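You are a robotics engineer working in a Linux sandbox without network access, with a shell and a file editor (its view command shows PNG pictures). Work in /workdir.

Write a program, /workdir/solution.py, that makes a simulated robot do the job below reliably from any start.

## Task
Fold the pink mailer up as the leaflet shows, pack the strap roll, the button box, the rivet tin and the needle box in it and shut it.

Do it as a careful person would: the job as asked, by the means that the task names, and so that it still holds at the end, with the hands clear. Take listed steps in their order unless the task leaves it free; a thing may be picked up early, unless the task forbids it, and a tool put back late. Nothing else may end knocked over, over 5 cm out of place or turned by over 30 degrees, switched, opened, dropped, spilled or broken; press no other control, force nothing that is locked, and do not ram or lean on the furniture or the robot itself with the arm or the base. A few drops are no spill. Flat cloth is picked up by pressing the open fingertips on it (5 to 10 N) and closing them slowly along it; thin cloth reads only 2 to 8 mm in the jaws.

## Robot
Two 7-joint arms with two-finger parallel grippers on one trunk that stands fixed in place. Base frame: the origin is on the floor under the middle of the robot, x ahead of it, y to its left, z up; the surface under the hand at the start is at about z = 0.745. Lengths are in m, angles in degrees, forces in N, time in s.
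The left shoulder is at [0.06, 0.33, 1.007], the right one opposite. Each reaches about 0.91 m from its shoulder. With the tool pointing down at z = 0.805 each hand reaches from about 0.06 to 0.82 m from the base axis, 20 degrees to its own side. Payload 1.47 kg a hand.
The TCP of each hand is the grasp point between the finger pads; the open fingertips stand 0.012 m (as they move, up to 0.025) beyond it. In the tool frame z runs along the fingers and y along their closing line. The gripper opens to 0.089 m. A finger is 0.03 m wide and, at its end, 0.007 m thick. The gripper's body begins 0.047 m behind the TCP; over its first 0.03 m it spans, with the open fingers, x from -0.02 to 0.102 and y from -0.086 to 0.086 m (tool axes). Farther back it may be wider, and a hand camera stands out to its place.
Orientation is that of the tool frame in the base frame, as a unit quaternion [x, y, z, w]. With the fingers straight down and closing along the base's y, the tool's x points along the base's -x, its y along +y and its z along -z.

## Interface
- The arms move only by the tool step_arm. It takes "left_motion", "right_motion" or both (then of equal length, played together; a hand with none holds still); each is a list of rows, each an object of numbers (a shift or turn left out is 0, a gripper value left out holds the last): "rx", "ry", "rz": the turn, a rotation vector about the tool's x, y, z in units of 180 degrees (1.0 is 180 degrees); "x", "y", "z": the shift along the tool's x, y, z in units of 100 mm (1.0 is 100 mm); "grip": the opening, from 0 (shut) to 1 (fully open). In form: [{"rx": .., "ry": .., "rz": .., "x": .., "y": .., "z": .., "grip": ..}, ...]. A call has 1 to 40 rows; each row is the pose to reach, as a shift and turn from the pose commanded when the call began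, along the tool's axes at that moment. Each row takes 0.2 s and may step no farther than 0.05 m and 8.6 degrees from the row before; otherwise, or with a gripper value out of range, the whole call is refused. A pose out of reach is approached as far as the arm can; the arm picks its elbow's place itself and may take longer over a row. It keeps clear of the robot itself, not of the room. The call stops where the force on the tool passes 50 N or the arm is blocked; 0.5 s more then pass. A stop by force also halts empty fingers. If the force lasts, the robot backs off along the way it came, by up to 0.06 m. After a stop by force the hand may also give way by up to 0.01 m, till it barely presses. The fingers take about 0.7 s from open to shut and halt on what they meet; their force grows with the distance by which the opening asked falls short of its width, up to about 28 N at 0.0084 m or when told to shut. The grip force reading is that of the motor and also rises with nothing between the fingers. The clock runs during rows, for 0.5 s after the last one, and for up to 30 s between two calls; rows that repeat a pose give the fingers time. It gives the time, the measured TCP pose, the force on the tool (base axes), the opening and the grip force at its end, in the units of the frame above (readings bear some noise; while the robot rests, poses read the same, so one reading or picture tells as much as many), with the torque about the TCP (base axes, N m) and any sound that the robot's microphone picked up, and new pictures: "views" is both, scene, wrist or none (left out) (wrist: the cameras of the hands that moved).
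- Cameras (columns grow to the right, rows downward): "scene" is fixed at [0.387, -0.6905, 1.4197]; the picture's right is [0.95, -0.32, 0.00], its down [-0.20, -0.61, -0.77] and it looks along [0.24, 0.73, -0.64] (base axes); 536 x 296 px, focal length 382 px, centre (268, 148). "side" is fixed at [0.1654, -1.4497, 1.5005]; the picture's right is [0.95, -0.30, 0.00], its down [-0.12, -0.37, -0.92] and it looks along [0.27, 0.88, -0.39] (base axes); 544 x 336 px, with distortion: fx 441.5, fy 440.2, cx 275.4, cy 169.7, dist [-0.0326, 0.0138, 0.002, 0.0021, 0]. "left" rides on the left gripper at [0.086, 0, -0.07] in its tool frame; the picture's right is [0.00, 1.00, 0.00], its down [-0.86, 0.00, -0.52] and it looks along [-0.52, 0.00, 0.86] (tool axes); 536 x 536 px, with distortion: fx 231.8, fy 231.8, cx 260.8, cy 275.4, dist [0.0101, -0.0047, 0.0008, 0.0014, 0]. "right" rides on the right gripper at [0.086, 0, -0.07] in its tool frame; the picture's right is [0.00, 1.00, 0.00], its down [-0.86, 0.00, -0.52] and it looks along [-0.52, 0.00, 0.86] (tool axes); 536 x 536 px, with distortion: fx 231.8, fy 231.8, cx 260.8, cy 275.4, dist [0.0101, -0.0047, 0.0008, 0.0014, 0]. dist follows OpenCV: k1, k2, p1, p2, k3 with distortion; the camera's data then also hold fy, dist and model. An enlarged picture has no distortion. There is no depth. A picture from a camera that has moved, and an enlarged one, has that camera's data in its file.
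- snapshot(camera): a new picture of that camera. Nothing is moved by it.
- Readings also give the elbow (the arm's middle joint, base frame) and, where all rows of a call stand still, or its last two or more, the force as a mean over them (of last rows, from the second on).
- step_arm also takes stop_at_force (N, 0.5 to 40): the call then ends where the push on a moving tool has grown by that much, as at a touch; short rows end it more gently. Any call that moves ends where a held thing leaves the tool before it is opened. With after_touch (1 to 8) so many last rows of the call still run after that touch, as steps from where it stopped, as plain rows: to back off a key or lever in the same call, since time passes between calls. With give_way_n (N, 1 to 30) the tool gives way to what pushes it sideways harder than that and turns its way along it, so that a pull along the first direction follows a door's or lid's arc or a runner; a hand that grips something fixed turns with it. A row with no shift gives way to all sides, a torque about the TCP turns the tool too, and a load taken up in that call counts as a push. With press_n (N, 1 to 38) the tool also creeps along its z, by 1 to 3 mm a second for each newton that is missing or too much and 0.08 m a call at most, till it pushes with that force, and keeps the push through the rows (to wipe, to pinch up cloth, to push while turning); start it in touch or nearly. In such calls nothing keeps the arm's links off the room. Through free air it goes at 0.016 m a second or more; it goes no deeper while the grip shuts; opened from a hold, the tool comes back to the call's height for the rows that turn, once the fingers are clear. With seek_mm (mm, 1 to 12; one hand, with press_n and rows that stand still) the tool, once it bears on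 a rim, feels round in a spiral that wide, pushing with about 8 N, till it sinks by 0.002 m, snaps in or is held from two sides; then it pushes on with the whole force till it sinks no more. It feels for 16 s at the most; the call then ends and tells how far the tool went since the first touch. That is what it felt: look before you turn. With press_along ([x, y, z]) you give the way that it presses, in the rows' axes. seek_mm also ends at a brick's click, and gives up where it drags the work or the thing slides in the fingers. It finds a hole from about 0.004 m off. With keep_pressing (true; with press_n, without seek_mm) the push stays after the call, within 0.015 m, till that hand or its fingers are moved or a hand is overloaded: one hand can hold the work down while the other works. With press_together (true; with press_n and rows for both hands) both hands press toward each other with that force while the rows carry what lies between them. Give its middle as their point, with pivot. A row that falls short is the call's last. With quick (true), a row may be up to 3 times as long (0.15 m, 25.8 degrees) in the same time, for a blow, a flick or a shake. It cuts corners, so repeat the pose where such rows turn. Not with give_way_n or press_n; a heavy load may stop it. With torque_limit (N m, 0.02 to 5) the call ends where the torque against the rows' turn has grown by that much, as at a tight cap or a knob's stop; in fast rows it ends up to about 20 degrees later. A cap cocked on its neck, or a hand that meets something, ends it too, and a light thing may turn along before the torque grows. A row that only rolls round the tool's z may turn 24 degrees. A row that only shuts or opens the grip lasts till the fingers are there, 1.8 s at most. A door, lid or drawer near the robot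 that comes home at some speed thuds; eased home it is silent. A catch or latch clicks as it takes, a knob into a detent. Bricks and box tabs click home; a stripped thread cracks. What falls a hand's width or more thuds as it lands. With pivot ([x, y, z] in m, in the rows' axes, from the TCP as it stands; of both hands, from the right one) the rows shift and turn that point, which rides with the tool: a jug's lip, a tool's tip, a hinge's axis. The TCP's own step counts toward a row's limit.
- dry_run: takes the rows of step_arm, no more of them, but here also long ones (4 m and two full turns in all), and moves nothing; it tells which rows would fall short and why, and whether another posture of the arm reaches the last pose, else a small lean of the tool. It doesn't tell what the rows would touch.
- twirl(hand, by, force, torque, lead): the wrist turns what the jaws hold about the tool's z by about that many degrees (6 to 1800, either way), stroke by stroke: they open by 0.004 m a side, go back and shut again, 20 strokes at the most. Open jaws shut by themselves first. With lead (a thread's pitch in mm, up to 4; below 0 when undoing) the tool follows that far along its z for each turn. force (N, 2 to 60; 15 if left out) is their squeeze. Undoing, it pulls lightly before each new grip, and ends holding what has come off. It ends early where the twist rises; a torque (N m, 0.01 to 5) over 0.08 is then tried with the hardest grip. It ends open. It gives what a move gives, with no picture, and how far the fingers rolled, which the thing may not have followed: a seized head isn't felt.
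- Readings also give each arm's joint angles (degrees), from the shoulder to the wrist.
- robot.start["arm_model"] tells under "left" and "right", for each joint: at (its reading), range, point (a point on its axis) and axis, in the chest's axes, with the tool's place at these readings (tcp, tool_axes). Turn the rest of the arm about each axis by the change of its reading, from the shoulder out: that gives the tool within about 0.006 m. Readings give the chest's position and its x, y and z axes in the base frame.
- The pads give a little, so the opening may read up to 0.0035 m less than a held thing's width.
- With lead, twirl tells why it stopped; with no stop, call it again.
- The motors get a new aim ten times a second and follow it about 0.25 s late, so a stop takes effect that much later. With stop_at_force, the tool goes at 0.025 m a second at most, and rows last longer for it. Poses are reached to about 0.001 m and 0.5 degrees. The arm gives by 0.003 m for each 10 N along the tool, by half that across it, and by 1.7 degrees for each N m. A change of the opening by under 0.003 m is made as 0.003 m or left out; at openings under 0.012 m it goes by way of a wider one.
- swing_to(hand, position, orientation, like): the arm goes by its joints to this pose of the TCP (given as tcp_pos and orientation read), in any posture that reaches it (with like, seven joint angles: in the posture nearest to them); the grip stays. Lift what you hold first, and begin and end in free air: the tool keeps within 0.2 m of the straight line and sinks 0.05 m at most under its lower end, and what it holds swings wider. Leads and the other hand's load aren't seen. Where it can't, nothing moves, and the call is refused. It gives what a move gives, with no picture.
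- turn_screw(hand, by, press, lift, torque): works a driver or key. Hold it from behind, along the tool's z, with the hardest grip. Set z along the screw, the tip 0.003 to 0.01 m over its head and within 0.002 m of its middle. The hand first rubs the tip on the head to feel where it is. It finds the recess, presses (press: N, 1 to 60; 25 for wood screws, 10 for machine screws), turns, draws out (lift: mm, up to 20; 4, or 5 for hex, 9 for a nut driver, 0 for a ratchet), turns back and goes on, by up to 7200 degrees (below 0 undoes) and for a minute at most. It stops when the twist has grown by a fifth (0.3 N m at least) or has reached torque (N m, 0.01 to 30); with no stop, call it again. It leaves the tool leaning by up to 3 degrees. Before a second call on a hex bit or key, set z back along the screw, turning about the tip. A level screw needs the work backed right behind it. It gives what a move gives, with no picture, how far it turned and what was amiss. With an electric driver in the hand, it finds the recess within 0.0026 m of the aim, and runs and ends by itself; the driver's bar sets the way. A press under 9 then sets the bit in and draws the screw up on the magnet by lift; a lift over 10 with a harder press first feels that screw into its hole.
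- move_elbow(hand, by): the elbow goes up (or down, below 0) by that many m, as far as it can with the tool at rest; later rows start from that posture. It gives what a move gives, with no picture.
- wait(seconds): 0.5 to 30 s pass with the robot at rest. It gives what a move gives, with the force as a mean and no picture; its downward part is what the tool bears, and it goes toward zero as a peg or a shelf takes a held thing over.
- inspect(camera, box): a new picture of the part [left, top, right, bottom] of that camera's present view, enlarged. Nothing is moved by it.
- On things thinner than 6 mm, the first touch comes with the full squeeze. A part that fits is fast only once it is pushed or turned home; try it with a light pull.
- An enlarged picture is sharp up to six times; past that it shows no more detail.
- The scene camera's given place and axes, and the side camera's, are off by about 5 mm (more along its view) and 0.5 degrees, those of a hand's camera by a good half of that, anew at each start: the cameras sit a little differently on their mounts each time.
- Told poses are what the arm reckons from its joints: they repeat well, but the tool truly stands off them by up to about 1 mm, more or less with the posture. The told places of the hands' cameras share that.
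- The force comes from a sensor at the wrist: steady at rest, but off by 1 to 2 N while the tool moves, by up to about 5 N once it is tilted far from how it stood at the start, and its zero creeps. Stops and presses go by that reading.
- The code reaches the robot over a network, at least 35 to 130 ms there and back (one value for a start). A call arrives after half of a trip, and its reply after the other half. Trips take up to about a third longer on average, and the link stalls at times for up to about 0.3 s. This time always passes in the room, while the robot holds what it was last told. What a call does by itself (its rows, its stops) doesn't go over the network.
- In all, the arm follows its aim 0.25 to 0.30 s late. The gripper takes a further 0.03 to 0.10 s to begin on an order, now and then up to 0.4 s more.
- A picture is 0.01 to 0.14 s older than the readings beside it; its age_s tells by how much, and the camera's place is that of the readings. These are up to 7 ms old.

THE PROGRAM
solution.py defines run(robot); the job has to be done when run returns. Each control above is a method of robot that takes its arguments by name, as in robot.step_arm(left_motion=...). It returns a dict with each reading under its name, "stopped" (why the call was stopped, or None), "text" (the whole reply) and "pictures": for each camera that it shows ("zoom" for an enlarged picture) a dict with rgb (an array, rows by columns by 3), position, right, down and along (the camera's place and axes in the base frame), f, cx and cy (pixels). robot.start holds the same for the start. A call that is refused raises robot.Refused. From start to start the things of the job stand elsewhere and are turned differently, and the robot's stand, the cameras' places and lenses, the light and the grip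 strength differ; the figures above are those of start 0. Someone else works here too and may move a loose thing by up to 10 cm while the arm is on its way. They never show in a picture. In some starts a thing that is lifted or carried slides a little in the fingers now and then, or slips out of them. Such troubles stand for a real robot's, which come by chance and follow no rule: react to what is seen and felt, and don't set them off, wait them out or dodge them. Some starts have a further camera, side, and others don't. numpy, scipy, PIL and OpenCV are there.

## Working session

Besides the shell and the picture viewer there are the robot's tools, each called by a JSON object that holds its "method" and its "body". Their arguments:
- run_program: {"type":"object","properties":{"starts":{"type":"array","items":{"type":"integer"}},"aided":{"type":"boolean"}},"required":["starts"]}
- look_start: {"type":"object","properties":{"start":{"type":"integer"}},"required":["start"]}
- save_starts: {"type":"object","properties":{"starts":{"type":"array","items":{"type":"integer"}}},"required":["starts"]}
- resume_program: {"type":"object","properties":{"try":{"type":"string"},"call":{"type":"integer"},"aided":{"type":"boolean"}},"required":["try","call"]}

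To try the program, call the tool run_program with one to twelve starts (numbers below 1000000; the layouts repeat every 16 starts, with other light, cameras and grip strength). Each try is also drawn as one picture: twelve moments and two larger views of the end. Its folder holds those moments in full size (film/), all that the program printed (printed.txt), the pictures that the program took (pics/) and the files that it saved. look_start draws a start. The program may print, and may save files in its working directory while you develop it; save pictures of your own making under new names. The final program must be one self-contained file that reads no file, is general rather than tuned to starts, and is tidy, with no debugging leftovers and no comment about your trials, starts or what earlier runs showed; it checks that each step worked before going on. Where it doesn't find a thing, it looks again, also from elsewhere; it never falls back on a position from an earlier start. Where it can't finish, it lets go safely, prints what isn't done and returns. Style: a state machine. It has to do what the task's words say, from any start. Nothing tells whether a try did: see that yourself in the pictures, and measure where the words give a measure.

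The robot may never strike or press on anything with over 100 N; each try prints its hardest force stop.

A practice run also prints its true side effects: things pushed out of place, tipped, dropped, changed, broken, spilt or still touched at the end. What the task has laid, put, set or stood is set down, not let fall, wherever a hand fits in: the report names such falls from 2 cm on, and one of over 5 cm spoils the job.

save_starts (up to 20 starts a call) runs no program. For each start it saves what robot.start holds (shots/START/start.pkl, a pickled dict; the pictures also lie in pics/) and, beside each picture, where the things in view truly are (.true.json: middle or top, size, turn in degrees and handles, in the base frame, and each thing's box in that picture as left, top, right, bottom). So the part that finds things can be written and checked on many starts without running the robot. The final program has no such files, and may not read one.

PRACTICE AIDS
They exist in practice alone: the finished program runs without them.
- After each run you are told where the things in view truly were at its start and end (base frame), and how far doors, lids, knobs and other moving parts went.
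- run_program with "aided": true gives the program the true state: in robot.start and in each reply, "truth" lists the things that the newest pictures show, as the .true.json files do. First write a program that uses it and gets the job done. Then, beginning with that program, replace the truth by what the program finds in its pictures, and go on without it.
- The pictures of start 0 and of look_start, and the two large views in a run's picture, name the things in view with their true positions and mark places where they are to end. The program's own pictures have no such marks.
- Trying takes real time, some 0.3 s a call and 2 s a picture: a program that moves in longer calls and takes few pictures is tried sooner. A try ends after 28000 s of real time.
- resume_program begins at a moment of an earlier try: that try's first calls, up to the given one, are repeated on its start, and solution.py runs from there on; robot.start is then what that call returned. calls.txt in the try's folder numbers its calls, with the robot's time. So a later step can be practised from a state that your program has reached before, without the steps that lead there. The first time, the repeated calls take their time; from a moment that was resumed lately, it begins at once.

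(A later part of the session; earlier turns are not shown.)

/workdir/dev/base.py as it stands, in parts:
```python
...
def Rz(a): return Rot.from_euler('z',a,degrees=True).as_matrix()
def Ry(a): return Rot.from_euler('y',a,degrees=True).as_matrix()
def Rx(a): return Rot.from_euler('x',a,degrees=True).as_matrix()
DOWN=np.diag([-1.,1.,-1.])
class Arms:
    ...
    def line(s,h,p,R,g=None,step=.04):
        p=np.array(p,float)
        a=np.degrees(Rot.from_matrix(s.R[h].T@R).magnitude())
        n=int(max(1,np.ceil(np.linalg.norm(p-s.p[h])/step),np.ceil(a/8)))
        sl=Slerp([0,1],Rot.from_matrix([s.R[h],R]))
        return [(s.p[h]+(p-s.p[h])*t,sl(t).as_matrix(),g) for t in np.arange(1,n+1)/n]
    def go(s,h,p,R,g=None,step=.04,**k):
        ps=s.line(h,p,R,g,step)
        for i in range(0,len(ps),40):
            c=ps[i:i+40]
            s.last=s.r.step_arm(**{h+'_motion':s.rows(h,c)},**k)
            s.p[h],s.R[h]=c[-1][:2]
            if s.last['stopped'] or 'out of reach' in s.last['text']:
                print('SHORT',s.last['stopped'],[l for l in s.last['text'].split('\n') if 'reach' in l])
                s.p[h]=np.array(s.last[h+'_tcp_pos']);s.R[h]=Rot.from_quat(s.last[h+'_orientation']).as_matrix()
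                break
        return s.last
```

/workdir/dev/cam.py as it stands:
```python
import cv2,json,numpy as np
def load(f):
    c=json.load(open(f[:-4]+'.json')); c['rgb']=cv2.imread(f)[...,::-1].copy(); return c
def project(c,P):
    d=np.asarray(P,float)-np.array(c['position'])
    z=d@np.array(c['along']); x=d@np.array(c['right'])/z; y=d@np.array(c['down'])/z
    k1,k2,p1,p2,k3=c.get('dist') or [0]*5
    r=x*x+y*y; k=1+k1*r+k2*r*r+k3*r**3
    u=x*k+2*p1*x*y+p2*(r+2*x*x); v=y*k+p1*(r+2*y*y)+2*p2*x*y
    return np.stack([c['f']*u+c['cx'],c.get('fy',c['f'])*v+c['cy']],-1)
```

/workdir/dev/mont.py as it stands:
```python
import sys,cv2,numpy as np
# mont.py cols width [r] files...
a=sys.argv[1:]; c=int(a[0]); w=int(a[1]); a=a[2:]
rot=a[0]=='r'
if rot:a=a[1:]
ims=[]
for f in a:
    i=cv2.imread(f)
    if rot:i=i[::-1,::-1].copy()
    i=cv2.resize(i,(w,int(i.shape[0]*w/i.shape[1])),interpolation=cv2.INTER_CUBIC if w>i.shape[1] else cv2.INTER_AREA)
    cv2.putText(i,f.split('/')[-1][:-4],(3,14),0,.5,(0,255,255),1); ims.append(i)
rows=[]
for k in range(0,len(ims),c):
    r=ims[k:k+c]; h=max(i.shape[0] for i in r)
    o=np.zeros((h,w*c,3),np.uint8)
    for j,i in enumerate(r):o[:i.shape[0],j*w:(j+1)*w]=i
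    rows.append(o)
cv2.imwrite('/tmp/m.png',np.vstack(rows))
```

View /tmp/m.png

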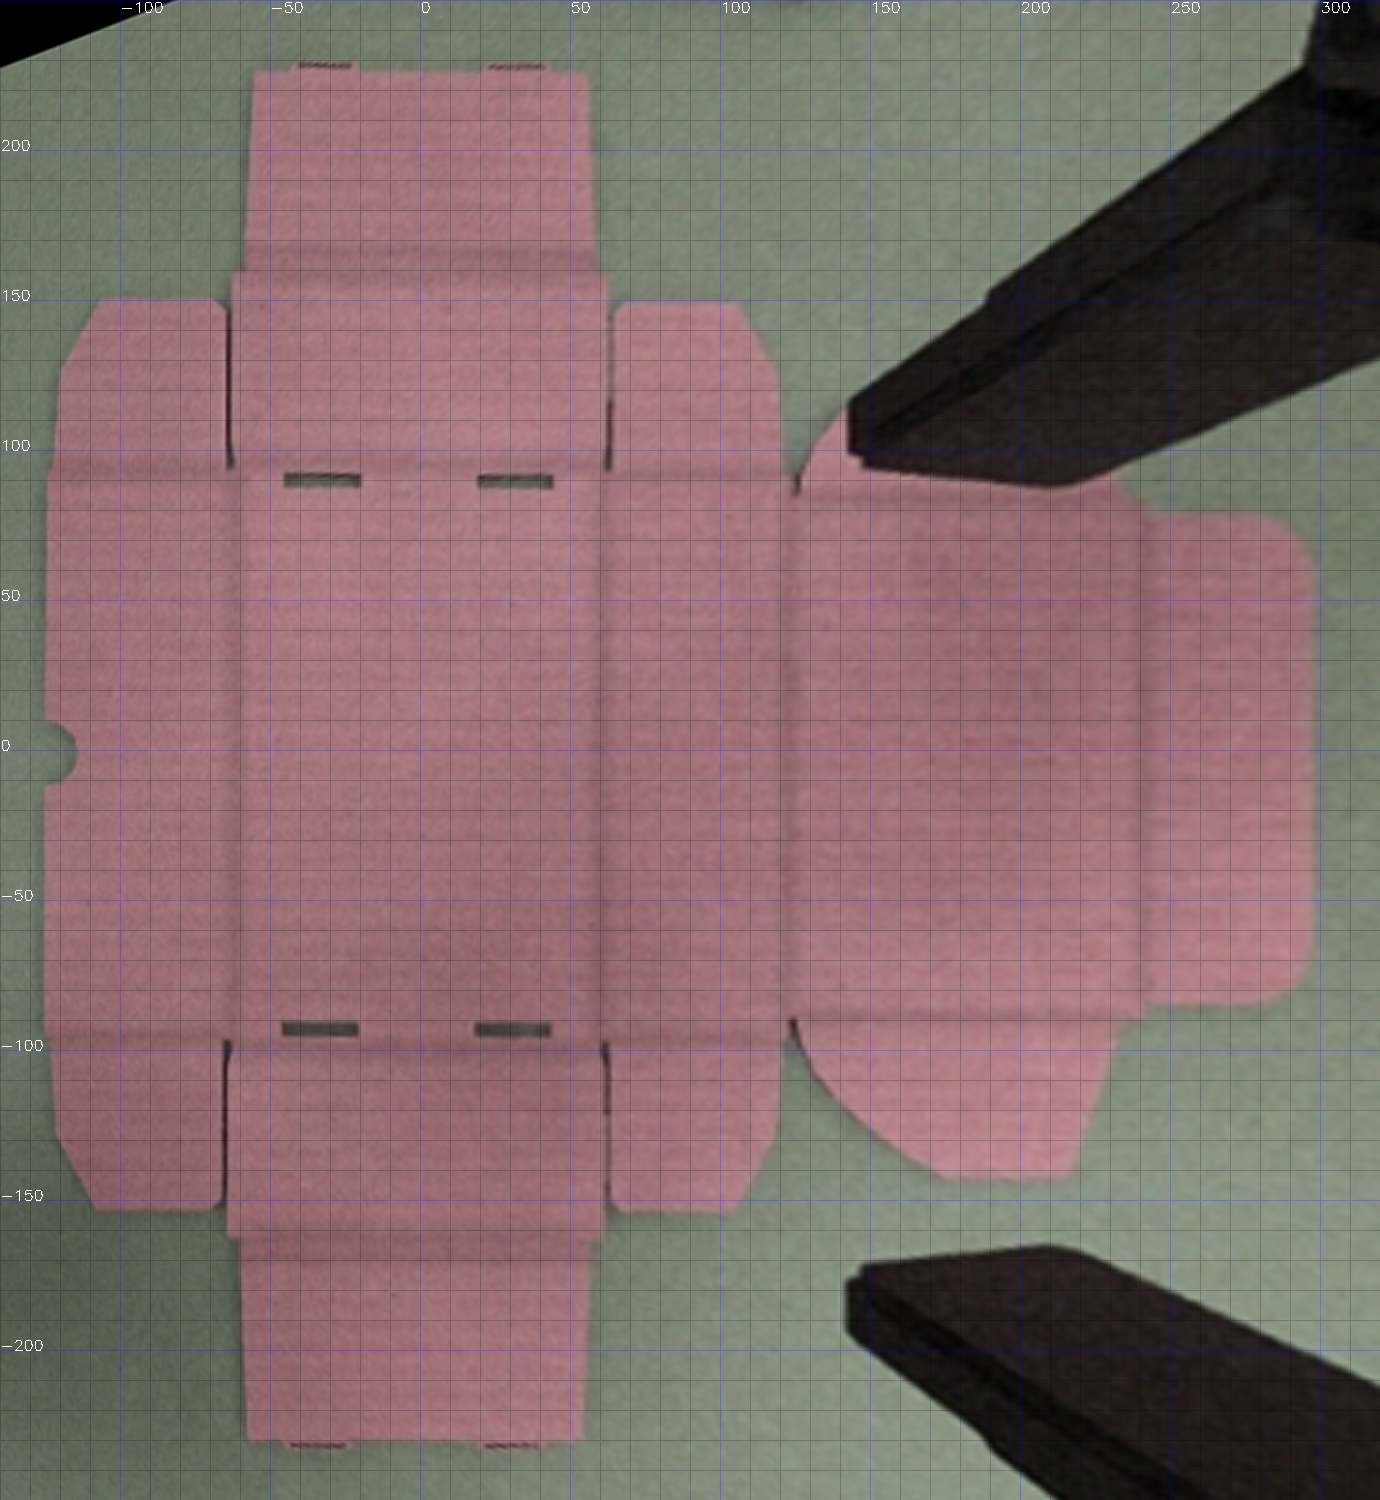

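```bash
cd /workdir; cat dev/base.py > solution.py; cat >> solution.py <<'E'
def run(robot):
    A=Arms(robot)
    A.go('right',[.5,-.1,.95],DOWN)
    # left camera looks along -y
    R=Rx(-59)@Rz(-90)@DOWN
    print(R@np.array([-.52,0,.86]))
    R=Rx(-59)@Rz(90)@DOWN
    print(R@np.array([-.52,0,.86]))
    R=Rz(-90)@Ry(-59)@DOWN
    print(R@np.array([-.52,0,.86]), R@np.array([.086,0,-.07]))
    R=Rx(-80)@DOWN
    r=A.go('left',[.5,.13,1.0],R,views='wrist')
    print(r['text'])
    for yaw in (0,90):
      for g in (1,.5,.2,0):
        A.go('right',[.5,-.1,.95],Rz(yaw)@DOWN,g)
        r=robot.wait(seconds=.5)
        print(yaw,g,r['right_tcp_pos'],r['right_orientation'],r['right_width'], 'truth' in r)
        robot.inspect(camera='left',box=[130,40,390,300])
    A.go('left',[.5,.25,1.0],DOWN)
    for g in (0,.2,.5,.75,1):
        A.go('right',[.47,-.42,.79],DOWN,g)
        r=A.go('right',[.47,-.42,.75],DOWN,g,step=.002,stop_at_force=3)
        print(g,r['right_tcp_pos'],r['right_contact_force'],r['right_width'],r['stopped'])
    print(r['text'])
    A.go('right',[.56,.0,.79],DOWN,0)
    r=A.go('right',[.56,.0,.75],DOWN,0,step=.002,stop_at_force=3)
    print(g,r['right_tcp_pos'],r['right_contact_force'],r['right_width'],r['stopped'])
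    A.go('right',[.56,.0,.85],DOWN,0)
E
```

```text
(no output)
```

{"method": "run_program", "body": {"starts": [0], "aided": true}}

```text
start 0: the program ran to its end; ended at 58 s after 40 calls; force stops 1, the hardest at 50 N; side effects: none; picture: runs/004_start0/film.png
truly, at the start (base frame, m): pink mailer middle [0.556, 0.065, 0.746], turned -90.0 degrees; strap roll middle [0.654, 0.399, 0.76], turned -93.0 degrees; pink mailer inside top [0.56, 0.065, 0.748], turned -90.0 degrees; button box middle [0.565, 0.408, 0.759], turned -99.0 degrees; rivet tin middle [0.653, -0.275, 0.759], turned -88.0 degrees; needle box middle [0.563, -0.274, 0.758], turned -93.0 degrees; pink mailer left front ear middle [0.464, 0.188, 0.746], turned to -0.0 degrees (shut 90.0, open 0.0); pink mailer front wall middle [0.463, 0.065, 0.746], turned to 0.0 degrees (shut 90.0, open 0.0); pink mailer left outer wall middle [0.556, 0.195, 0.746], turned to 0.0 degrees (shut 90.0, open 0.0); pink mailer left wall top middle [0.556, 0.23, 0.746], turned to 0.0 degrees (shut 90.0, open 0.0); pink mailer right front ear middle [0.464, -0.057, 0.746], turned to -0.0 degrees (shut 90.0, open 0.0); pink mailer left inner wall middle [0.556, 0.264, 0.746], turned to 0.0 degrees (shut 90.0, open 0.0); pink mailer right inner wall middle [0.555, -0.134, 0.746], turned to 0.0 degrees (shut 90.0, open 0.0); pink mailer right wall top middle [0.556, -0.1, 0.746], turned to 0.0 degrees (shut 90.0, open 0.0); pink mailer right outer wall middle [0.556, -0.065, 0.746], turned to 0.0 degrees (shut 90.0, open 0.0); pink mailer left back ear middle [0.647, 0.187, 0.746], turned to 0.0 degrees (shut 90.0, open 0.0)
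truly, at the end (base frame, m): pink mailer middle [0.556, 0.065, 0.746], turned -90.0 degrees; strap roll middle [0.654, 0.399, 0.76], turned -93.0 degrees; pink mailer inside top [0.56, 0.065, 0.748], turned -90.0 degrees; button box middle [0.565, 0.408, 0.759], turned -99.0 degrees; rivet tin middle [0.653, -0.275, 0.759], turned -88.0 degrees; needle box middle [0.563, -0.274, 0.758], turned -93.0 degrees; pink mailer right outer wall middle [0.556, -0.065, 0.746], turned to 0.0 degrees (shut 90.0, open 0.0); pink mailer right wall top middle [0.556, -0.1, 0.746], turned to 0.0 degrees (shut 90.0, open 0.0); pink mailer right back ear middle [0.647, -0.057, 0.746], turned to 0.0 degrees (shut 90.0, open 0.0); pink mailer right front ear middle [0.464, -0.057, 0.746], turned to -0.0 degrees (shut 90.0, open 0.0); pink mailer back wall middle [0.649, 0.065, 0.746], turned to -0.0 degrees (shut 90.0, open 0.0); pink mailer front wall middle [0.463, 0.065, 0.746], turned to 0.0 degrees (shut 90.0, open 0.0); pink mailer right inner wall middle [0.555, -0.134, 0.746], turned to 0.0 degrees (shut 90.0, open 0.0); pink mailer right lid wing middle [0.741, -0.045, 0.746], turned to 0.0 degrees (shut 90.0, open 0.0); pink mailer lid middle [0.74, 0.065, 0.746], turned to -0.0 degrees (shut 90.0, open 0.0); pink mailer left outer wall middle [0.556, 0.195, 0.746], turned to 0.0 degrees (shut 90.0, open 0.0)
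truly, parts that move: pink mailer left front ear turns from 90 (shut) to 0 (open) degrees: -0 at the start, -0 to -0 on the way, -0 at the end; pink mailer front wall turns from 90 (shut) to 0 (open) degrees: 0 at the start, 0 to 0 on the way, 0 at the end; pink mailer left outer wall turns from 90 (shut) to 0 (open) degrees: 0 at the start, 0 to 0 on the way, 0 at the end; pink mailer left wall top turns from 90 (shut) to 0 (open) degrees: 0 at the start, 0 to 0 on the way, 0 at the end; pink mailer right front ear turns from 90 (shut) to 0 (open) degrees: -0 at the start, -0 to -0 on the way, -0 at the end; pink mailer left inner wall turns from 90 (shut) to 0 (open) degrees: 0 at the start, 0 to 0 on the way, 0 at the end; pink mailer right inner wall turns from 90 (shut) to 0 (open) degrees: 0 at the start, 0 to 0 on the way, 0 at the end; pink mailer right wall top turns from 90 (shut) to 0 (open) degrees: 0 at the start, 0 to 0 on the way, 0 at the end
 got []
0.5 [0.4702, -0.4202, 0.7687] [0.0, -0.3, 0.3] 0.0448 stopped in row 13 (right hand): the force on the tool changed by as much as was asked; the commanded pose now lies on the row's line, as far along as the tool got
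SHORT stopped in row 15 (right hand): the force on the tool changed by as much as was asked; the commanded pose now lies on the row's line, as far along as the tool got []
0.75 [0.4701, -0.4197, 0.7646] [-0.3, -0.1, 0.7] 0.067 stopped in row 15 (right hand): the force on the tool changed by as much as was asked; the commanded pose now lies on the row's line, as far along as the tool got
SHORT stopped in row 19 (right hand): the force on the tool changed by as much as was asked; the commanded pose now lies on the row's line, as far along as the tool got []
1 [0.4704, -0.4205, 0.7573] [0.1, -0.1, 0.5] 0.0888 stopped in row 19 (right hand): the force on the tool changed by as much as was asked; the commanded pose now lies on the row's line, as far along as the tool got
time: 52.6
left_tcp_pos: [0.5001, 0.2497, 0.9999]
left_orientation: [-0.001, 1.0, -0.002, 0.001]
left_contact_force: [0.2, -0.1, -0.2]
left_torque: [0.02, 0.03, 0.0]
left_width: 0.0888
left_grasp_force: 0.2
left_joint angles: [100.0, -35.0, -73.8, 115.5, -34.2, 77.7, -142.3]
left_elbow: [0.137, 0.475, 1.2549]
right_tcp_pos: [0.4704, -0.4205, 0.7573]
right_orientation: [0.0, 1.0, 0.0, -0.002]
right_contact_force: [0.1, -0.1, 0.5]
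right_torque: [0.05, 0.02, 0.01]
right_width: 0.0888
right_grasp_force: 0.2
right_joint angles: [-92.8, 96.1, 91.6, 132.1, -93.4, 95.4, -140.9]
right_elbow: [0.098, -0.624, 0.977]
right joints allow a turn about the tool's z of: [310.0, -30.0]
chest position: [0.0001, -0.0001, 1.0071]
chest axes: [[1.0, 0.0, 0.0], [0.0, 1.0, 0.0], [0.0, 0.0, 1.0]]
stopped in row 19 (right hand): the force on the tool changed by as much as was asked; the commanded pose now lies on the row's line, as far along as the tool got
SHORT stopped in row 3 (right hand): the force on the tool passed its limit at 50 N (the readings are from after the stop); the commanded pose is now the measured one []
SHORT stopped in row 3 (right hand): the force on the tool changed by as much as was asked; the commanded pose now lies on the row's line, as far along as the tool got []
1 [0.4796, -0.3904, 0.7693] [-0.4, 0.4, 3.3] 0.0 stopped in row 3 (right hand): the force on the tool changed by as much as was asked; the commanded pose now lies on the row's line, as far along as the tool got
```

```bash
cd /workdir; grep -v -E '^(left|right)_|^chest|^time' runs/004_start0/printed.txt | cut -c1-170; python3 dev/mont.py 4 450 runs/004_start0/pics/*zoom.png
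```

```text
[ 1.15463195e-16 -1.00498368e+00  2.79425194e-03]
[ 1.15463195e-16 -4.69344080e-01 -8.88659741e-01]
[ 2.23151204e-16 -1.00498368e+00  2.79425194e-03] [-2.31581388e-17  1.04294985e-01 -3.76637226e-02]
left joints allow a turn about the tool's z of: [30.0, -360.0]
0 1 [0.4998, -0.1004, 0.9498] [0.0, 1.0, 0.0, 0.0] 0.0888 True
0 0.5 [0.4998, -0.1004, 0.9498] [0.0, 1.0, 0.0, 0.0] 0.0448 True
0 0.2 [0.4998, -0.1004, 0.9498] [0.0, 1.0, 0.0, 0.0] 0.0181 True
0 0 [0.4998, -0.1004, 0.9498] [0.0, 1.0, 0.0, 0.0] 0.0 True
SHORT None ['right hand out of reach, approached as far as the arm can: row 10 (row 10: joint 7 at its end (1 is at the shoulder); short by 0.0 m and 3.0 degrees)']
90 1 [0.4988, -0.1001, 0.9494] [-0.586, 0.811, -0.002, 0.0] 0.0888 True
SHORT None ['right hand out of reach, approached as far as the arm can: row 1 (row 1: joint 7 at its end (1 is at the shoulder); short by 0.001 m and 6.0 degrees)']
90 0.5 [0.4991, -0.1008, 0.9497] [-0.588, 0.809, 0.0, 0.0] 0.044 True
SHORT None ['right hand out of reach, approached as far as the arm can: row 1 (row 1: joint 7 at its end (1 is at the shoulder); short by 0.001 m and 6.0 degrees)']
90 0.2 [0.4991, -0.1008, 0.9497] [-0.588, 0.809, 0.0, 0.0] 0.0181 True
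SHORT None ['right hand out of reach, approached as far as the arm can: row 1 (row 1: joint 7 at its end (1 is at the shoulder); short by 0.0 m and 6.0 degrees)']
90 0 [0.4991, -0.1008, 0.9497] [-0.588, 0.809, 0.0, 0.0] 0.0 True
SHORT stopped in row 13 (right hand): the force on the tool changed by as much as was asked; the commanded pose now lies on the row's line, as far along as the tool got [
0 [0.4687, -0.4196, 0.7691] [-0.5, -0.5, 0.8] 0.0 stopped in row 13 (right hand): the force on the tool changed by as much as was asked; the commanded pose now lies on th
SHORT stopped in row 13 (right hand): the force on the tool changed by as much as was asked; the commanded pose now lies on the row's line, as far along as the tool got [
0.2 [0.4698, -0.4198, 0.7701] [-0.1, -0.2, 0.7] 0.0181 stopped in row 13 (right hand): the force on the tool changed by as much as was asked; the commanded pose now lies 
SHORT stopped in row 13 (right hand): the force on the tool changed by as much as was asked; the commanded pose now lies on the row's line, as far along as the tool got [
0.5 [0.4702, -0.4202, 0.7687] [0.0, -0.3, 0.3] 0.0448 stopped in row 13 (right hand): the force on the tool changed by as much as was asked; the commanded pose now lies o
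SHORT stopped in row 15 (right hand): the force on the tool changed by as much as was asked; the commanded pose now lies on the row's line, as far along as the tool got [
0.75 [0.4701, -0.4197, 0.7646] [-0.3, -0.1, 0.7] 0.067 stopped in row 15 (right hand): the force on the tool changed by as much as was asked; the commanded pose now lies 
SHORT stopped in row 19 (right hand): the force on the tool changed by as much as was asked; the commanded pose now lies on the row's line, as far along as the tool got [
1 [0.4704, -0.4205, 0.7573] [0.1, -0.1, 0.5] 0.0888 stopped in row 19 (right hand): the force on the tool changed by as much as was asked; the commanded pose now lies on 
right joints allow a turn about the tool's z of: [310.0, -30.0]
stopped in row 19 (right hand): the force on the tool changed by as much as was asked; the commanded pose now lies on the row's line, as far along as the tool got
SHORT stopped in row 3 (right hand): the force on the tool passed its limit at 50 N (the readings are from after the stop); the commanded pose is now the measured one []
SHORT stopped in row 3 (right hand): the force on the tool changed by as much as was asked; the commanded pose now lies on the row's line, as far along as the tool got []
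1 [0.4796, -0.3904, 0.7693] [-0.4, 0.4, 3.3] 0.0 stopped in row 3 (right hand): the force on the tool changed by as much as was asked; the commanded pose now lies on the 
```

View /tmp/m.png

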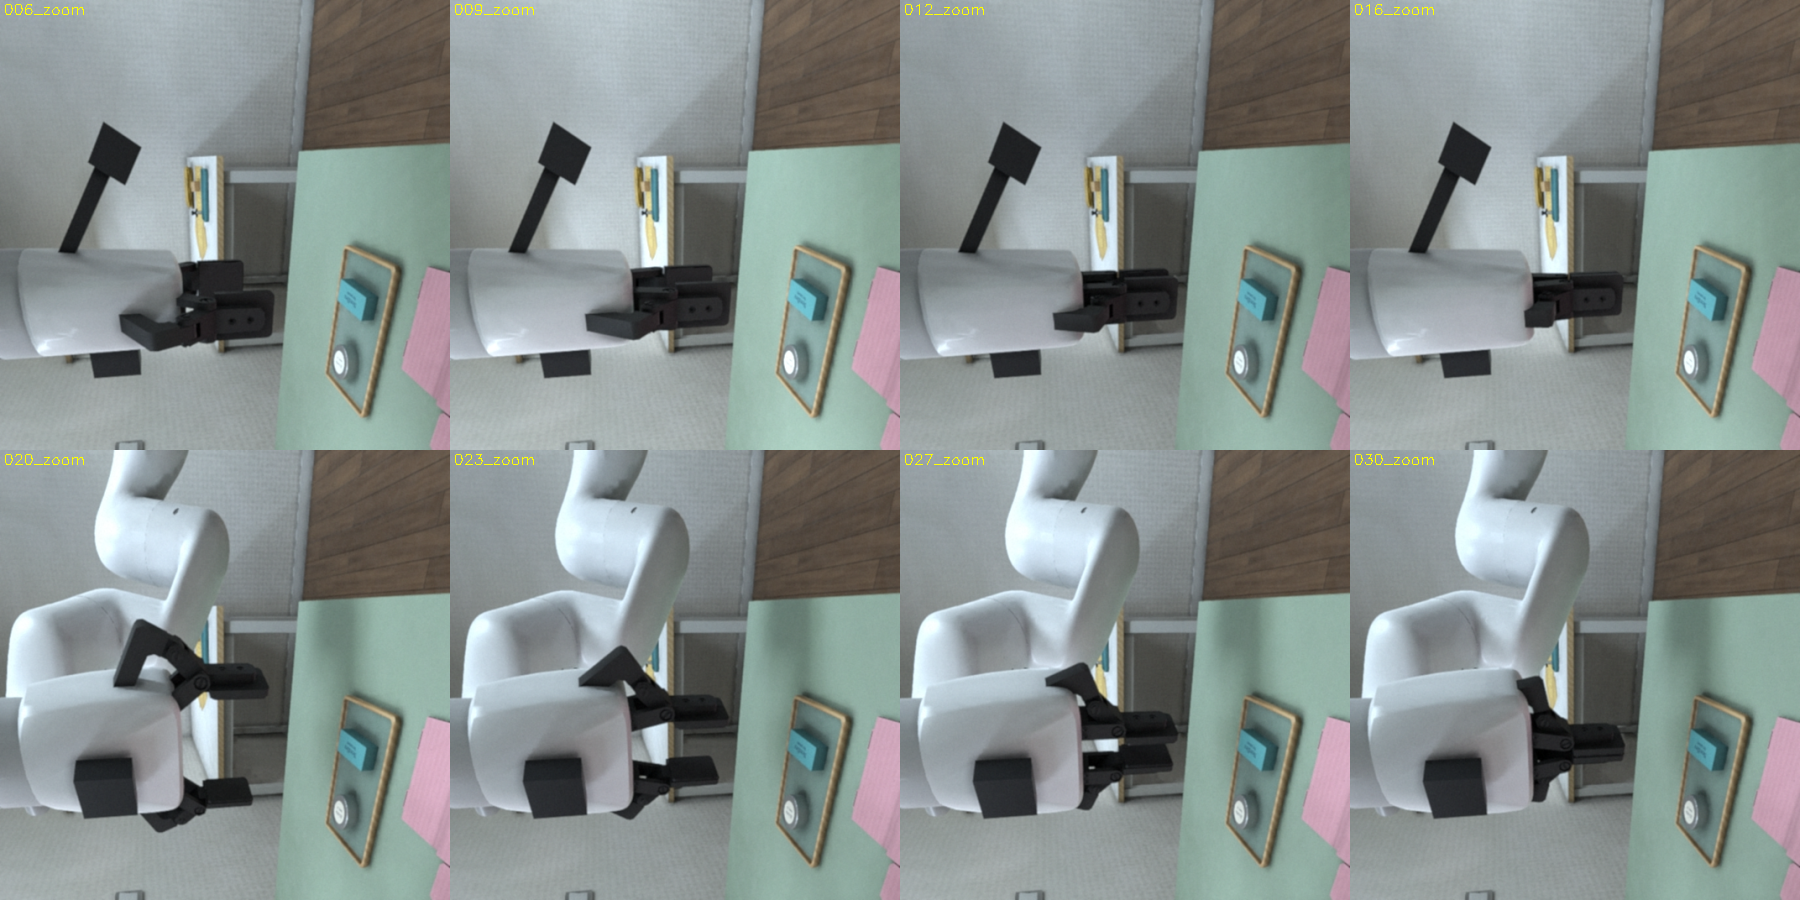

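```bash
cd /workdir; pip list 2>/dev/null | head -40; cat > /tmp/c.py <<'E'
import sys; sys.path.insert(0,'dev')
from cam import *
from base import *
s=2
out=[]
for f,R,ax in (('006',DOWN,0),('016',DOWN,0),('020',Rz(71.8)@DOWN,1),('023',Rz(71.8)@DOWN,1),('030',Rz(71.8)@DOWN,1)):
    c=load(f'runs/004_start0/pics/{f}_zoom.png')
    u,v=np.meshgrid(np.arange(-90*s,120*s)/s,np.arange(-170*s,40*s)/s)
    P=np.array([.4995,-.1004,.9497])+u[...,None]*R[:,ax]/1000+v[...,None]*R[:,2]/1000
    q=project(c,P).astype('f4')
    im=cv2.remap(c['rgb'],q[...,0]-.5,q[...,1]-.5,cv2.INTER_CUBIC)[...,::-1].copy()
    im=(255*(im/255.)**.6).astype('u1')
    o=im.copy()
    for k in range(-90,120,10): cv2.line(o,((k+90)*s,0),((k+90)*s,1500),(0,255,255) if k%50 else (255,0,0),1)
    for k in range(-170,40,10): cv2.line(o,(0,(k+170)*s),(1500,(k+170)*s),(0,255,255) if k%50 else (255,0,0),1)
    im=cv2.addWeighted(im,.75,o,.25,0)
    out.append(im)
out.append(0*im)
cv2.imwrite('/tmp/m.png',cv2.resize(np.vstack([np.hstack(out[:3]),np.hstack(out[3:])]),None,fx=1.3,fy=1.3))
E
python3 /tmp/c.py
```

```text
(no output)
```

View /tmp/m.png

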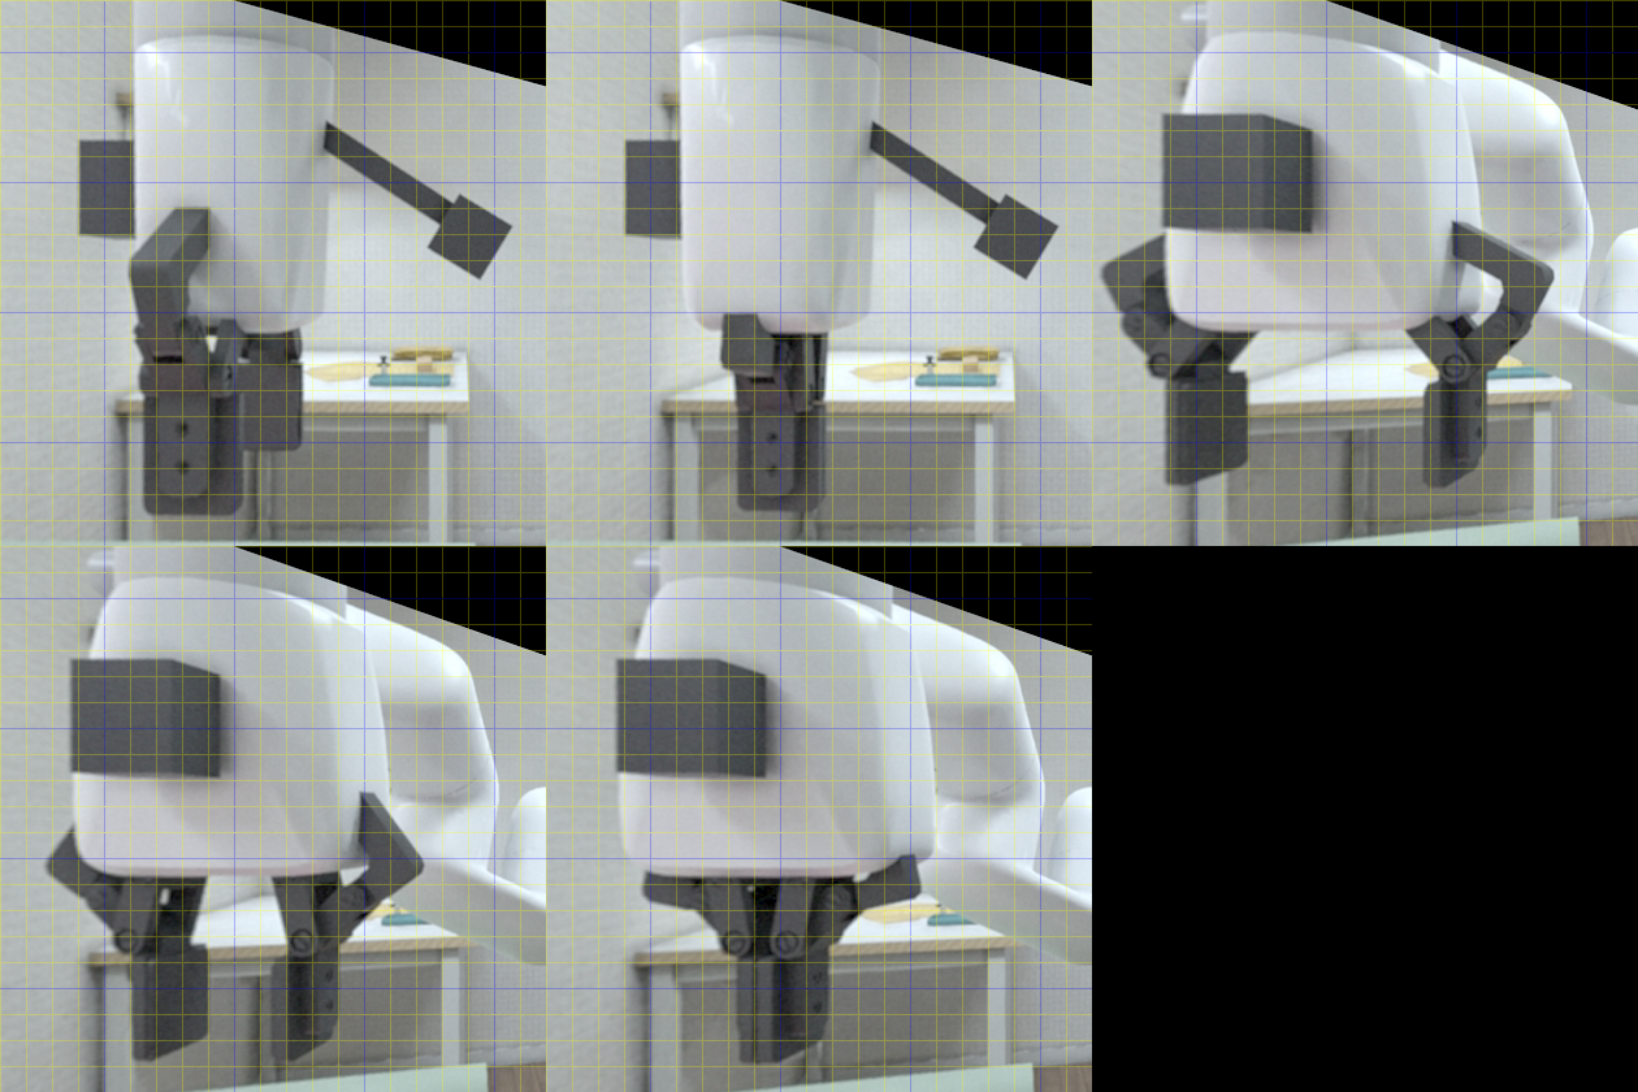

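```bash
cd /workdir; cat >> dev/base.py <<'E'
def T(r):
    return {t['name'].replace('pink mailer','').strip():t for t in r.get('truth',[])}
def ang(r,tag=''):
    t=T(r)
    s=' '.join(''.join(w[0] for w in n.split())+'=%.0f'%x['now'] for n,x in sorted(t.items()) if 'now' in x and abs(x['now'])>.5)
    b=t.get('')
    print(tag,'|',s,'|',b and (b['centre'],b['yaw'],b['tilt']),'R',r['right_tcp_pos'],r['right_contact_force'],'L',r['left_contact_force'],(r['stopped'] or '')[:60],r.get('sound',''))
E
cat dev/base.py > solution.py; cat >> solution.py <<'E'
def run(robot):
    A=Arms(robot)
    C=np.array([.5557,.0653,.745])
    def tip(h,p,R,g=0,e=.024,**k): return A.go(h,C+np.array(p)/1000-R[:,2]*e,R,g,**k)
    RL=Rx(-25)@Rz(90)@DOWN
    tip('left',[20,60,120],RL)
    tip('left',[20,60,15],RL)
    r=tip('left',[20,60,-5],RL,step=.002,stop_at_force=3); ang(r)
    r=robot.step_arm(left_motion=[{}]*5,press_n=10,keep_pressing=True,press_along=list(RL.T@[0,0,-1.])); ang(r)
    RR=Rz(-90)@DOWN
    RR=Rz(-270)@DOWN
    RR=DOWN
    tip('right',[-145,-50,100],RR)
    tip('right',[-145,-50,8],RR)
    r=tip('right',[-145,-50,-5],RR,step=.002,stop_at_force=2); ang(r)
    z=(r['right_tcp_pos'][2]-.024-.745)*1000+.5
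    tip('right',[-145,-50,z],RR)
    r=tip('right',[-130,-50,z],RR,step=.001,stop_at_force=2,views='scene'); ang(r)
    def rel(d,**k):
        n=k.pop('n',4)
        r=robot.step_arm(right_motion=[dict(zip('xyz',map(float,RR.T@np.array(d)*(i+1)/n/100))) for i in range(n)],**k)
        A.p['right']=np.array(r['right_tcp_pos']); return r
    k=dict(press_n=4,press_along=list(RR.T@[1.,0,0]))
    ang(rel([0,0,0],**k))
    for i in range(6):
        ang(rel([0,0,4],**k),i)
    ang(robot.wait(seconds=.5))
    robot.inspect(camera='scene',box=[130,80,330,230])
    print(robot.wait(seconds=.5)['text'])
E
```

```text
(no output)
```

{"method": "run_program", "body": {"starts": [0], "aided": true}}

```text
start 0: the program ran to its end; ended at 27 s after 19 calls; force stops 0; side effects: order box is still touched; picture: runs/005_start0/film.png
truly, at the start (base frame, m): pink mailer middle [0.556, 0.065, 0.746], turned -90.0 degrees; strap roll middle [0.654, 0.399, 0.76], turned -93.0 degrees; pink mailer inside top [0.56, 0.065, 0.748], turned -90.0 degrees; button box middle [0.565, 0.408, 0.759], turned -99.0 degrees; rivet tin middle [0.653, -0.275, 0.759], turned -88.0 degrees; needle box middle [0.563, -0.274, 0.758], turned -93.0 degrees; pink mailer left front ear middle [0.464, 0.188, 0.746], turned to -0.0 degrees (shut 90.0, open 0.0); pink mailer front wall middle [0.463, 0.065, 0.746], turned to 0.0 degrees (shut 90.0, open 0.0); pink mailer left outer wall middle [0.556, 0.195, 0.746], turned to 0.0 degrees (shut 90.0, open 0.0); pink mailer left wall top middle [0.556, 0.23, 0.746], turned to 0.0 degrees (shut 90.0, open 0.0); pink mailer right front ear middle [0.464, -0.057, 0.746], turned to -0.0 degrees (shut 90.0, open 0.0); pink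 mailer left inner wall middle [0.556, 0.264, 0.746], turned to 0.0 degrees (shut 90.0, open 0.0); pink mailer right inner wall middle [0.555, -0.134, 0.746], turned to 0.0 degrees (shut 90.0, open 0.0); pink mailer right wall top middle [0.556, -0.1, 0.746], turned to 0.0 degrees (shut 90.0, open 0.0); pink mailer right outer wall middle [0.556, -0.065, 0.746], turned to 0.0 degrees (shut 90.0, open 0.0); pink mailer left back ear middle [0.647, 0.187, 0.746], turned to 0.0 degrees (shut 90.0, open 0.0)
truly, at the end (base frame, m): pink mailer middle [0.56, 0.065, 0.746], turned -89.0 degrees; strap roll middle [0.654, 0.399, 0.76], turned -93.0 degrees; pink mailer inside top [0.564, 0.065, 0.748], turned -89.0 degrees; button box middle [0.565, 0.408, 0.759], turned -99.0 degrees; rivet tin middle [0.653, -0.275, 0.759], turned -88.0 degrees; needle box middle [0.563, -0.274, 0.758], turned -93.0 degrees; pink mailer front wall middle [0.467, 0.063, 0.747], turned to 1.0 degrees (shut 90.0, open 0.0); pink mailer left outer wall middle [0.557, 0.195, 0.747], turned to 0.0 degrees (shut 90.0, open 0.0); pink mailer right front ear middle [0.471, -0.06, 0.747], turned to 0.0 degrees (shut 90.0, open 0.0); pink mailer left back ear middle [0.649, 0.189, 0.747], turned to 0.0 degrees (shut 90.0, open 0.0); pink mailer left wall top middle [0.556, 0.23, 0.747], turned to -0.0 degrees (shut 90.0, open 0.0); pink mailer back wall middle [0.653, 0.067, 0.746], turned to 0.0 degrees (shut 90.0, open 0.0); pink mailer left front ear middle [0.466, 0.185, 0.747], turned to 0.0 degrees (shut 90.0, open 0.0); pink mailer left inner wall middle [0.555, 0.264, 0.747], turned to -0.0 degrees (shut 90.0, open 0.0); pink mailer right outer wall middle [0.563, -0.065, 0.747], turned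 to -0.0 degrees (shut 90.0, open 0.0); pink mailer right wall top middle [0.564, -0.1, 0.747], turned to 0.0 degrees (shut 90.0, open 0.0)
truly, parts that move: pink mailer left front ear turns from 90 (shut) to 0 (open) degrees: -0 at the start, -0 to -0 on the way, 0 at the end; pink mailer front wall turns from 90 (shut) to 0 (open) degrees: 0 at the start, 0 to 2.2 on the way, 1 at the end; pink mailer left outer wall turns from 90 (shut) to 0 (open) degrees: 0 at the start, 0 to 0 on the way, 0 at the end; pink mailer left wall top turns from 90 (shut) to 0 (open) degrees: 0 at the start, 0 to 0 on the way, -0 at the end; pink mailer right front ear turns from 90 (shut) to 0 (open) degrees: -0 at the start, -0 to -0 on the way, 0 at the end; pink mailer left inner wall turns from 90 (shut) to 0 (open) degrees: 0 at the start, 0 to 0 on the way, -0 at the end; pink mailer right inner wall turns from 90 (shut) to 0 (open) degrees: 0 at the start, 0 to 0 on the way, 0 at the end; pink mailer right wall top turns from 90 (shut) to 0 (open) degrees: 0 at the start, 0 to 0 on the way, 0 at the end
 on the tool changed  
 |  | ([0.556, 0.065, 0.746], -90.0, 0) R [0.4418, -0.1381, 1.0579] [-0.2, -0.3, -0.2] L [-3.0, 0.1, 9.7]  
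SHORT stopped in row 6 (right hand): the force on the tool changed by as much as was asked; the commanded pose now lies on the row's line, as far along as the tool got []
 |  | ([0.556, 0.065, 0.746], -90.0, 0) R [0.41, 0.0153, 0.7695] [-0.4, -0.2, 0.3] L [-2.8, 0.2, 9.8] stopped in row 6 (right hand): the force on the tool changed 
SHORT stopped in row 9 (right hand): the force on the tool changed by as much as was asked; the commanded pose now lies on the row's line, as far along as the tool got []
 |  | ([0.557, 0.065, 0.746], -90.0, 0) R [0.4173, 0.0147, 0.7697] [-0.1, -0.2, -0.1] L [-1.8, 0.0, 9.2] stopped in row 9 (right hand): the force on the tool changed 
 |  | ([0.559, 0.065, 0.746], -89.0, 0) R [0.4202, 0.0148, 0.7694] [-3.1, -1.3, 0.9] L [-0.3, 0.6, 9.9]  
0 | fw=2 | ([0.56, 0.065, 0.746], -89.0, 0) R [0.4216, 0.0143, 0.7726] [-2.5, -1.2, -0.6] L [0.3, 0.3, 9.5]  
1 | fw=1 | ([0.56, 0.065, 0.746], -89.0, 0) R [0.4243, 0.0155, 0.7782] [-0.2, -0.1, 0.0] L [0.7, 0.2, 9.3]  
2 | fw=1 | ([0.56, 0.065, 0.746], -89.0, 0) R [0.4309, 0.0151, 0.7815] [-0.1, -0.2, 0.1] L [0.6, 0.2, 9.7]  
3 | fw=1 | ([0.56, 0.065, 0.746], -89.0, 0) R [0.4366, 0.0157, 0.7852] [-0.2, -0.2, -0.1] L [0.7, 0.2, 9.5]  
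4 | fw=1 | ([0.56, 0.065, 0.746], -89.0, 0) R [0.4438, 0.0152, 0.7895] [-0.1, -0.1, 0.2] L [0.8, 0.3, 9.6]  
5 | fw=1 | ([0.56, 0.065, 0.746], -89.0, 0) R [0.4498, 0.0149, 0.7936] [-0.2, 0.0, 0.2] L [0.7, 0.3, 9.7]  
 | fw=1 | ([0.56, 0.065, 0.746], -89.0, 0) R [0.4508, 0.0153, 0.7937] [0.0, -0.3, 0.0] L [0.4, 0.2, 9.7]  
time: 27.3
left_tcp_pos: [0.5784, 0.1359, 0.7755]
left_orientation: [-0.69, 0.691, -0.155, -0.151]
left_contact_force: [0.7, 0.2, 9.4]
left_mean force: [0.63, 0.23, 9.53]
left_still pressing with: 10
left_torque: [0.05, 0.02, -0.01]
left_width: 0.0
left_grasp_force: 21.8
left_joint angles: [51.8, 39.2, -43.8, 110.3, 67.6, 55.5, -122.5]
left_elbow: [0.221, 0.1841, 1.2099]
right_tcp_pos: [0.4506, 0.0152, 0.7938]
right_orientation: [0.0, 1.0, -0.001, -0.001]
right_contact_force: [0.0, -0.4, -0.1]
right_mean force: [-0.02, -0.27, -0.07]
right_torque: [0.06, 0.0, 0.0]
right_width: 0.0
right_grasp_force: 19.0
right_joint angles: [76.0, 29.4, -36.7, 115.2, 25.2, 43.5, -155.9]
right_elbow: [0.134, -0.162, 1.242]
chest position: [-0.0001, -0.0001, 1.0071]
chest axes: [[1.0, 0.0, 0.0002], [0.0, 1.0, 0.0], [-0.0002, 0.0, 1.0]]
```

```bash
cd /workdir; sed -i "s/'L',r\['left_contact_force'\]/'L',r['left_tcp_pos'],r['left_contact_force']/; s/\[:60\]/[:20]/; s/print('SHORT',s.last\['stopped'\],/if 'as was asked' not in (s.last['stopped'] or ''): print('SHORT',s.last['stopped'],/" dev/base.py
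cat dev/base.py > solution.py; cat >> solution.py <<'E'
def run(robot):
    A=Arms(robot)
    C=np.array([.5557,.0653,.745])
    def tip(h,p,R,g=0,off=(0,0,24),**k): return A.go(h,C+(np.array(p)-R@np.array(off))/1000,R,g,**k)
    RL=Rx(-25)@Rz(90)@DOWN
    tip('left',[20,60,120],RL)
    tip('left',[20,60,15],RL)
    r=tip('left',[20,60,-5],RL,step=.002,stop_at_force=3); ang(r)
    r=robot.step_arm(left_motion=[{}]*5,press_n=20,keep_pressing=True,press_along=list(RL.T@[0,0,-1.])); ang(r)
    RR=Ry(-6)@Rz(-90)@DOWN
    print(RR)
    off=(0,-22.3,23.7)
    tip('right',[-135,-40,100],RR,.5,off)
    tip('right',[-135,-40,8],RR,.5,off)
    r=tip('right',[-135,-40,-5],RR,.5,off,step=.002,stop_at_force=2); ang(r)
    z=(r['right_tcp_pos'][2]-.745)*1000+(RR@off)[2]+.2
    print(z)
    tip('right',[-135,-40,z],RR,.5,off)
    r=tip('right',[-115,-40,z],RR,.5,off,step=.001,stop_at_force=3,views='scene'); ang(r)
    def rel(d,**k):
        n=k.pop('n',4)
        r=robot.step_arm(right_motion=[dict(zip('xyz',map(float,RR.T@np.array(d)*(i+1)/n/100))) for i in range(n)],**k)
        A.p['right']=np.array(r['right_tcp_pos']); return r
    k=dict(press_n=7,press_along=list(RR.T@[1.,0,0]))
    ang(rel([0,0,0],**k))
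    for i in range(8):
        ang(rel([0,0,3],**k),i)
    ang(robot.wait(seconds=.5))
    robot.inspect(camera='scene',box=[130,80,330,230])
    robot.snapshot(camera='right')
E
```

```text
(no output)
```

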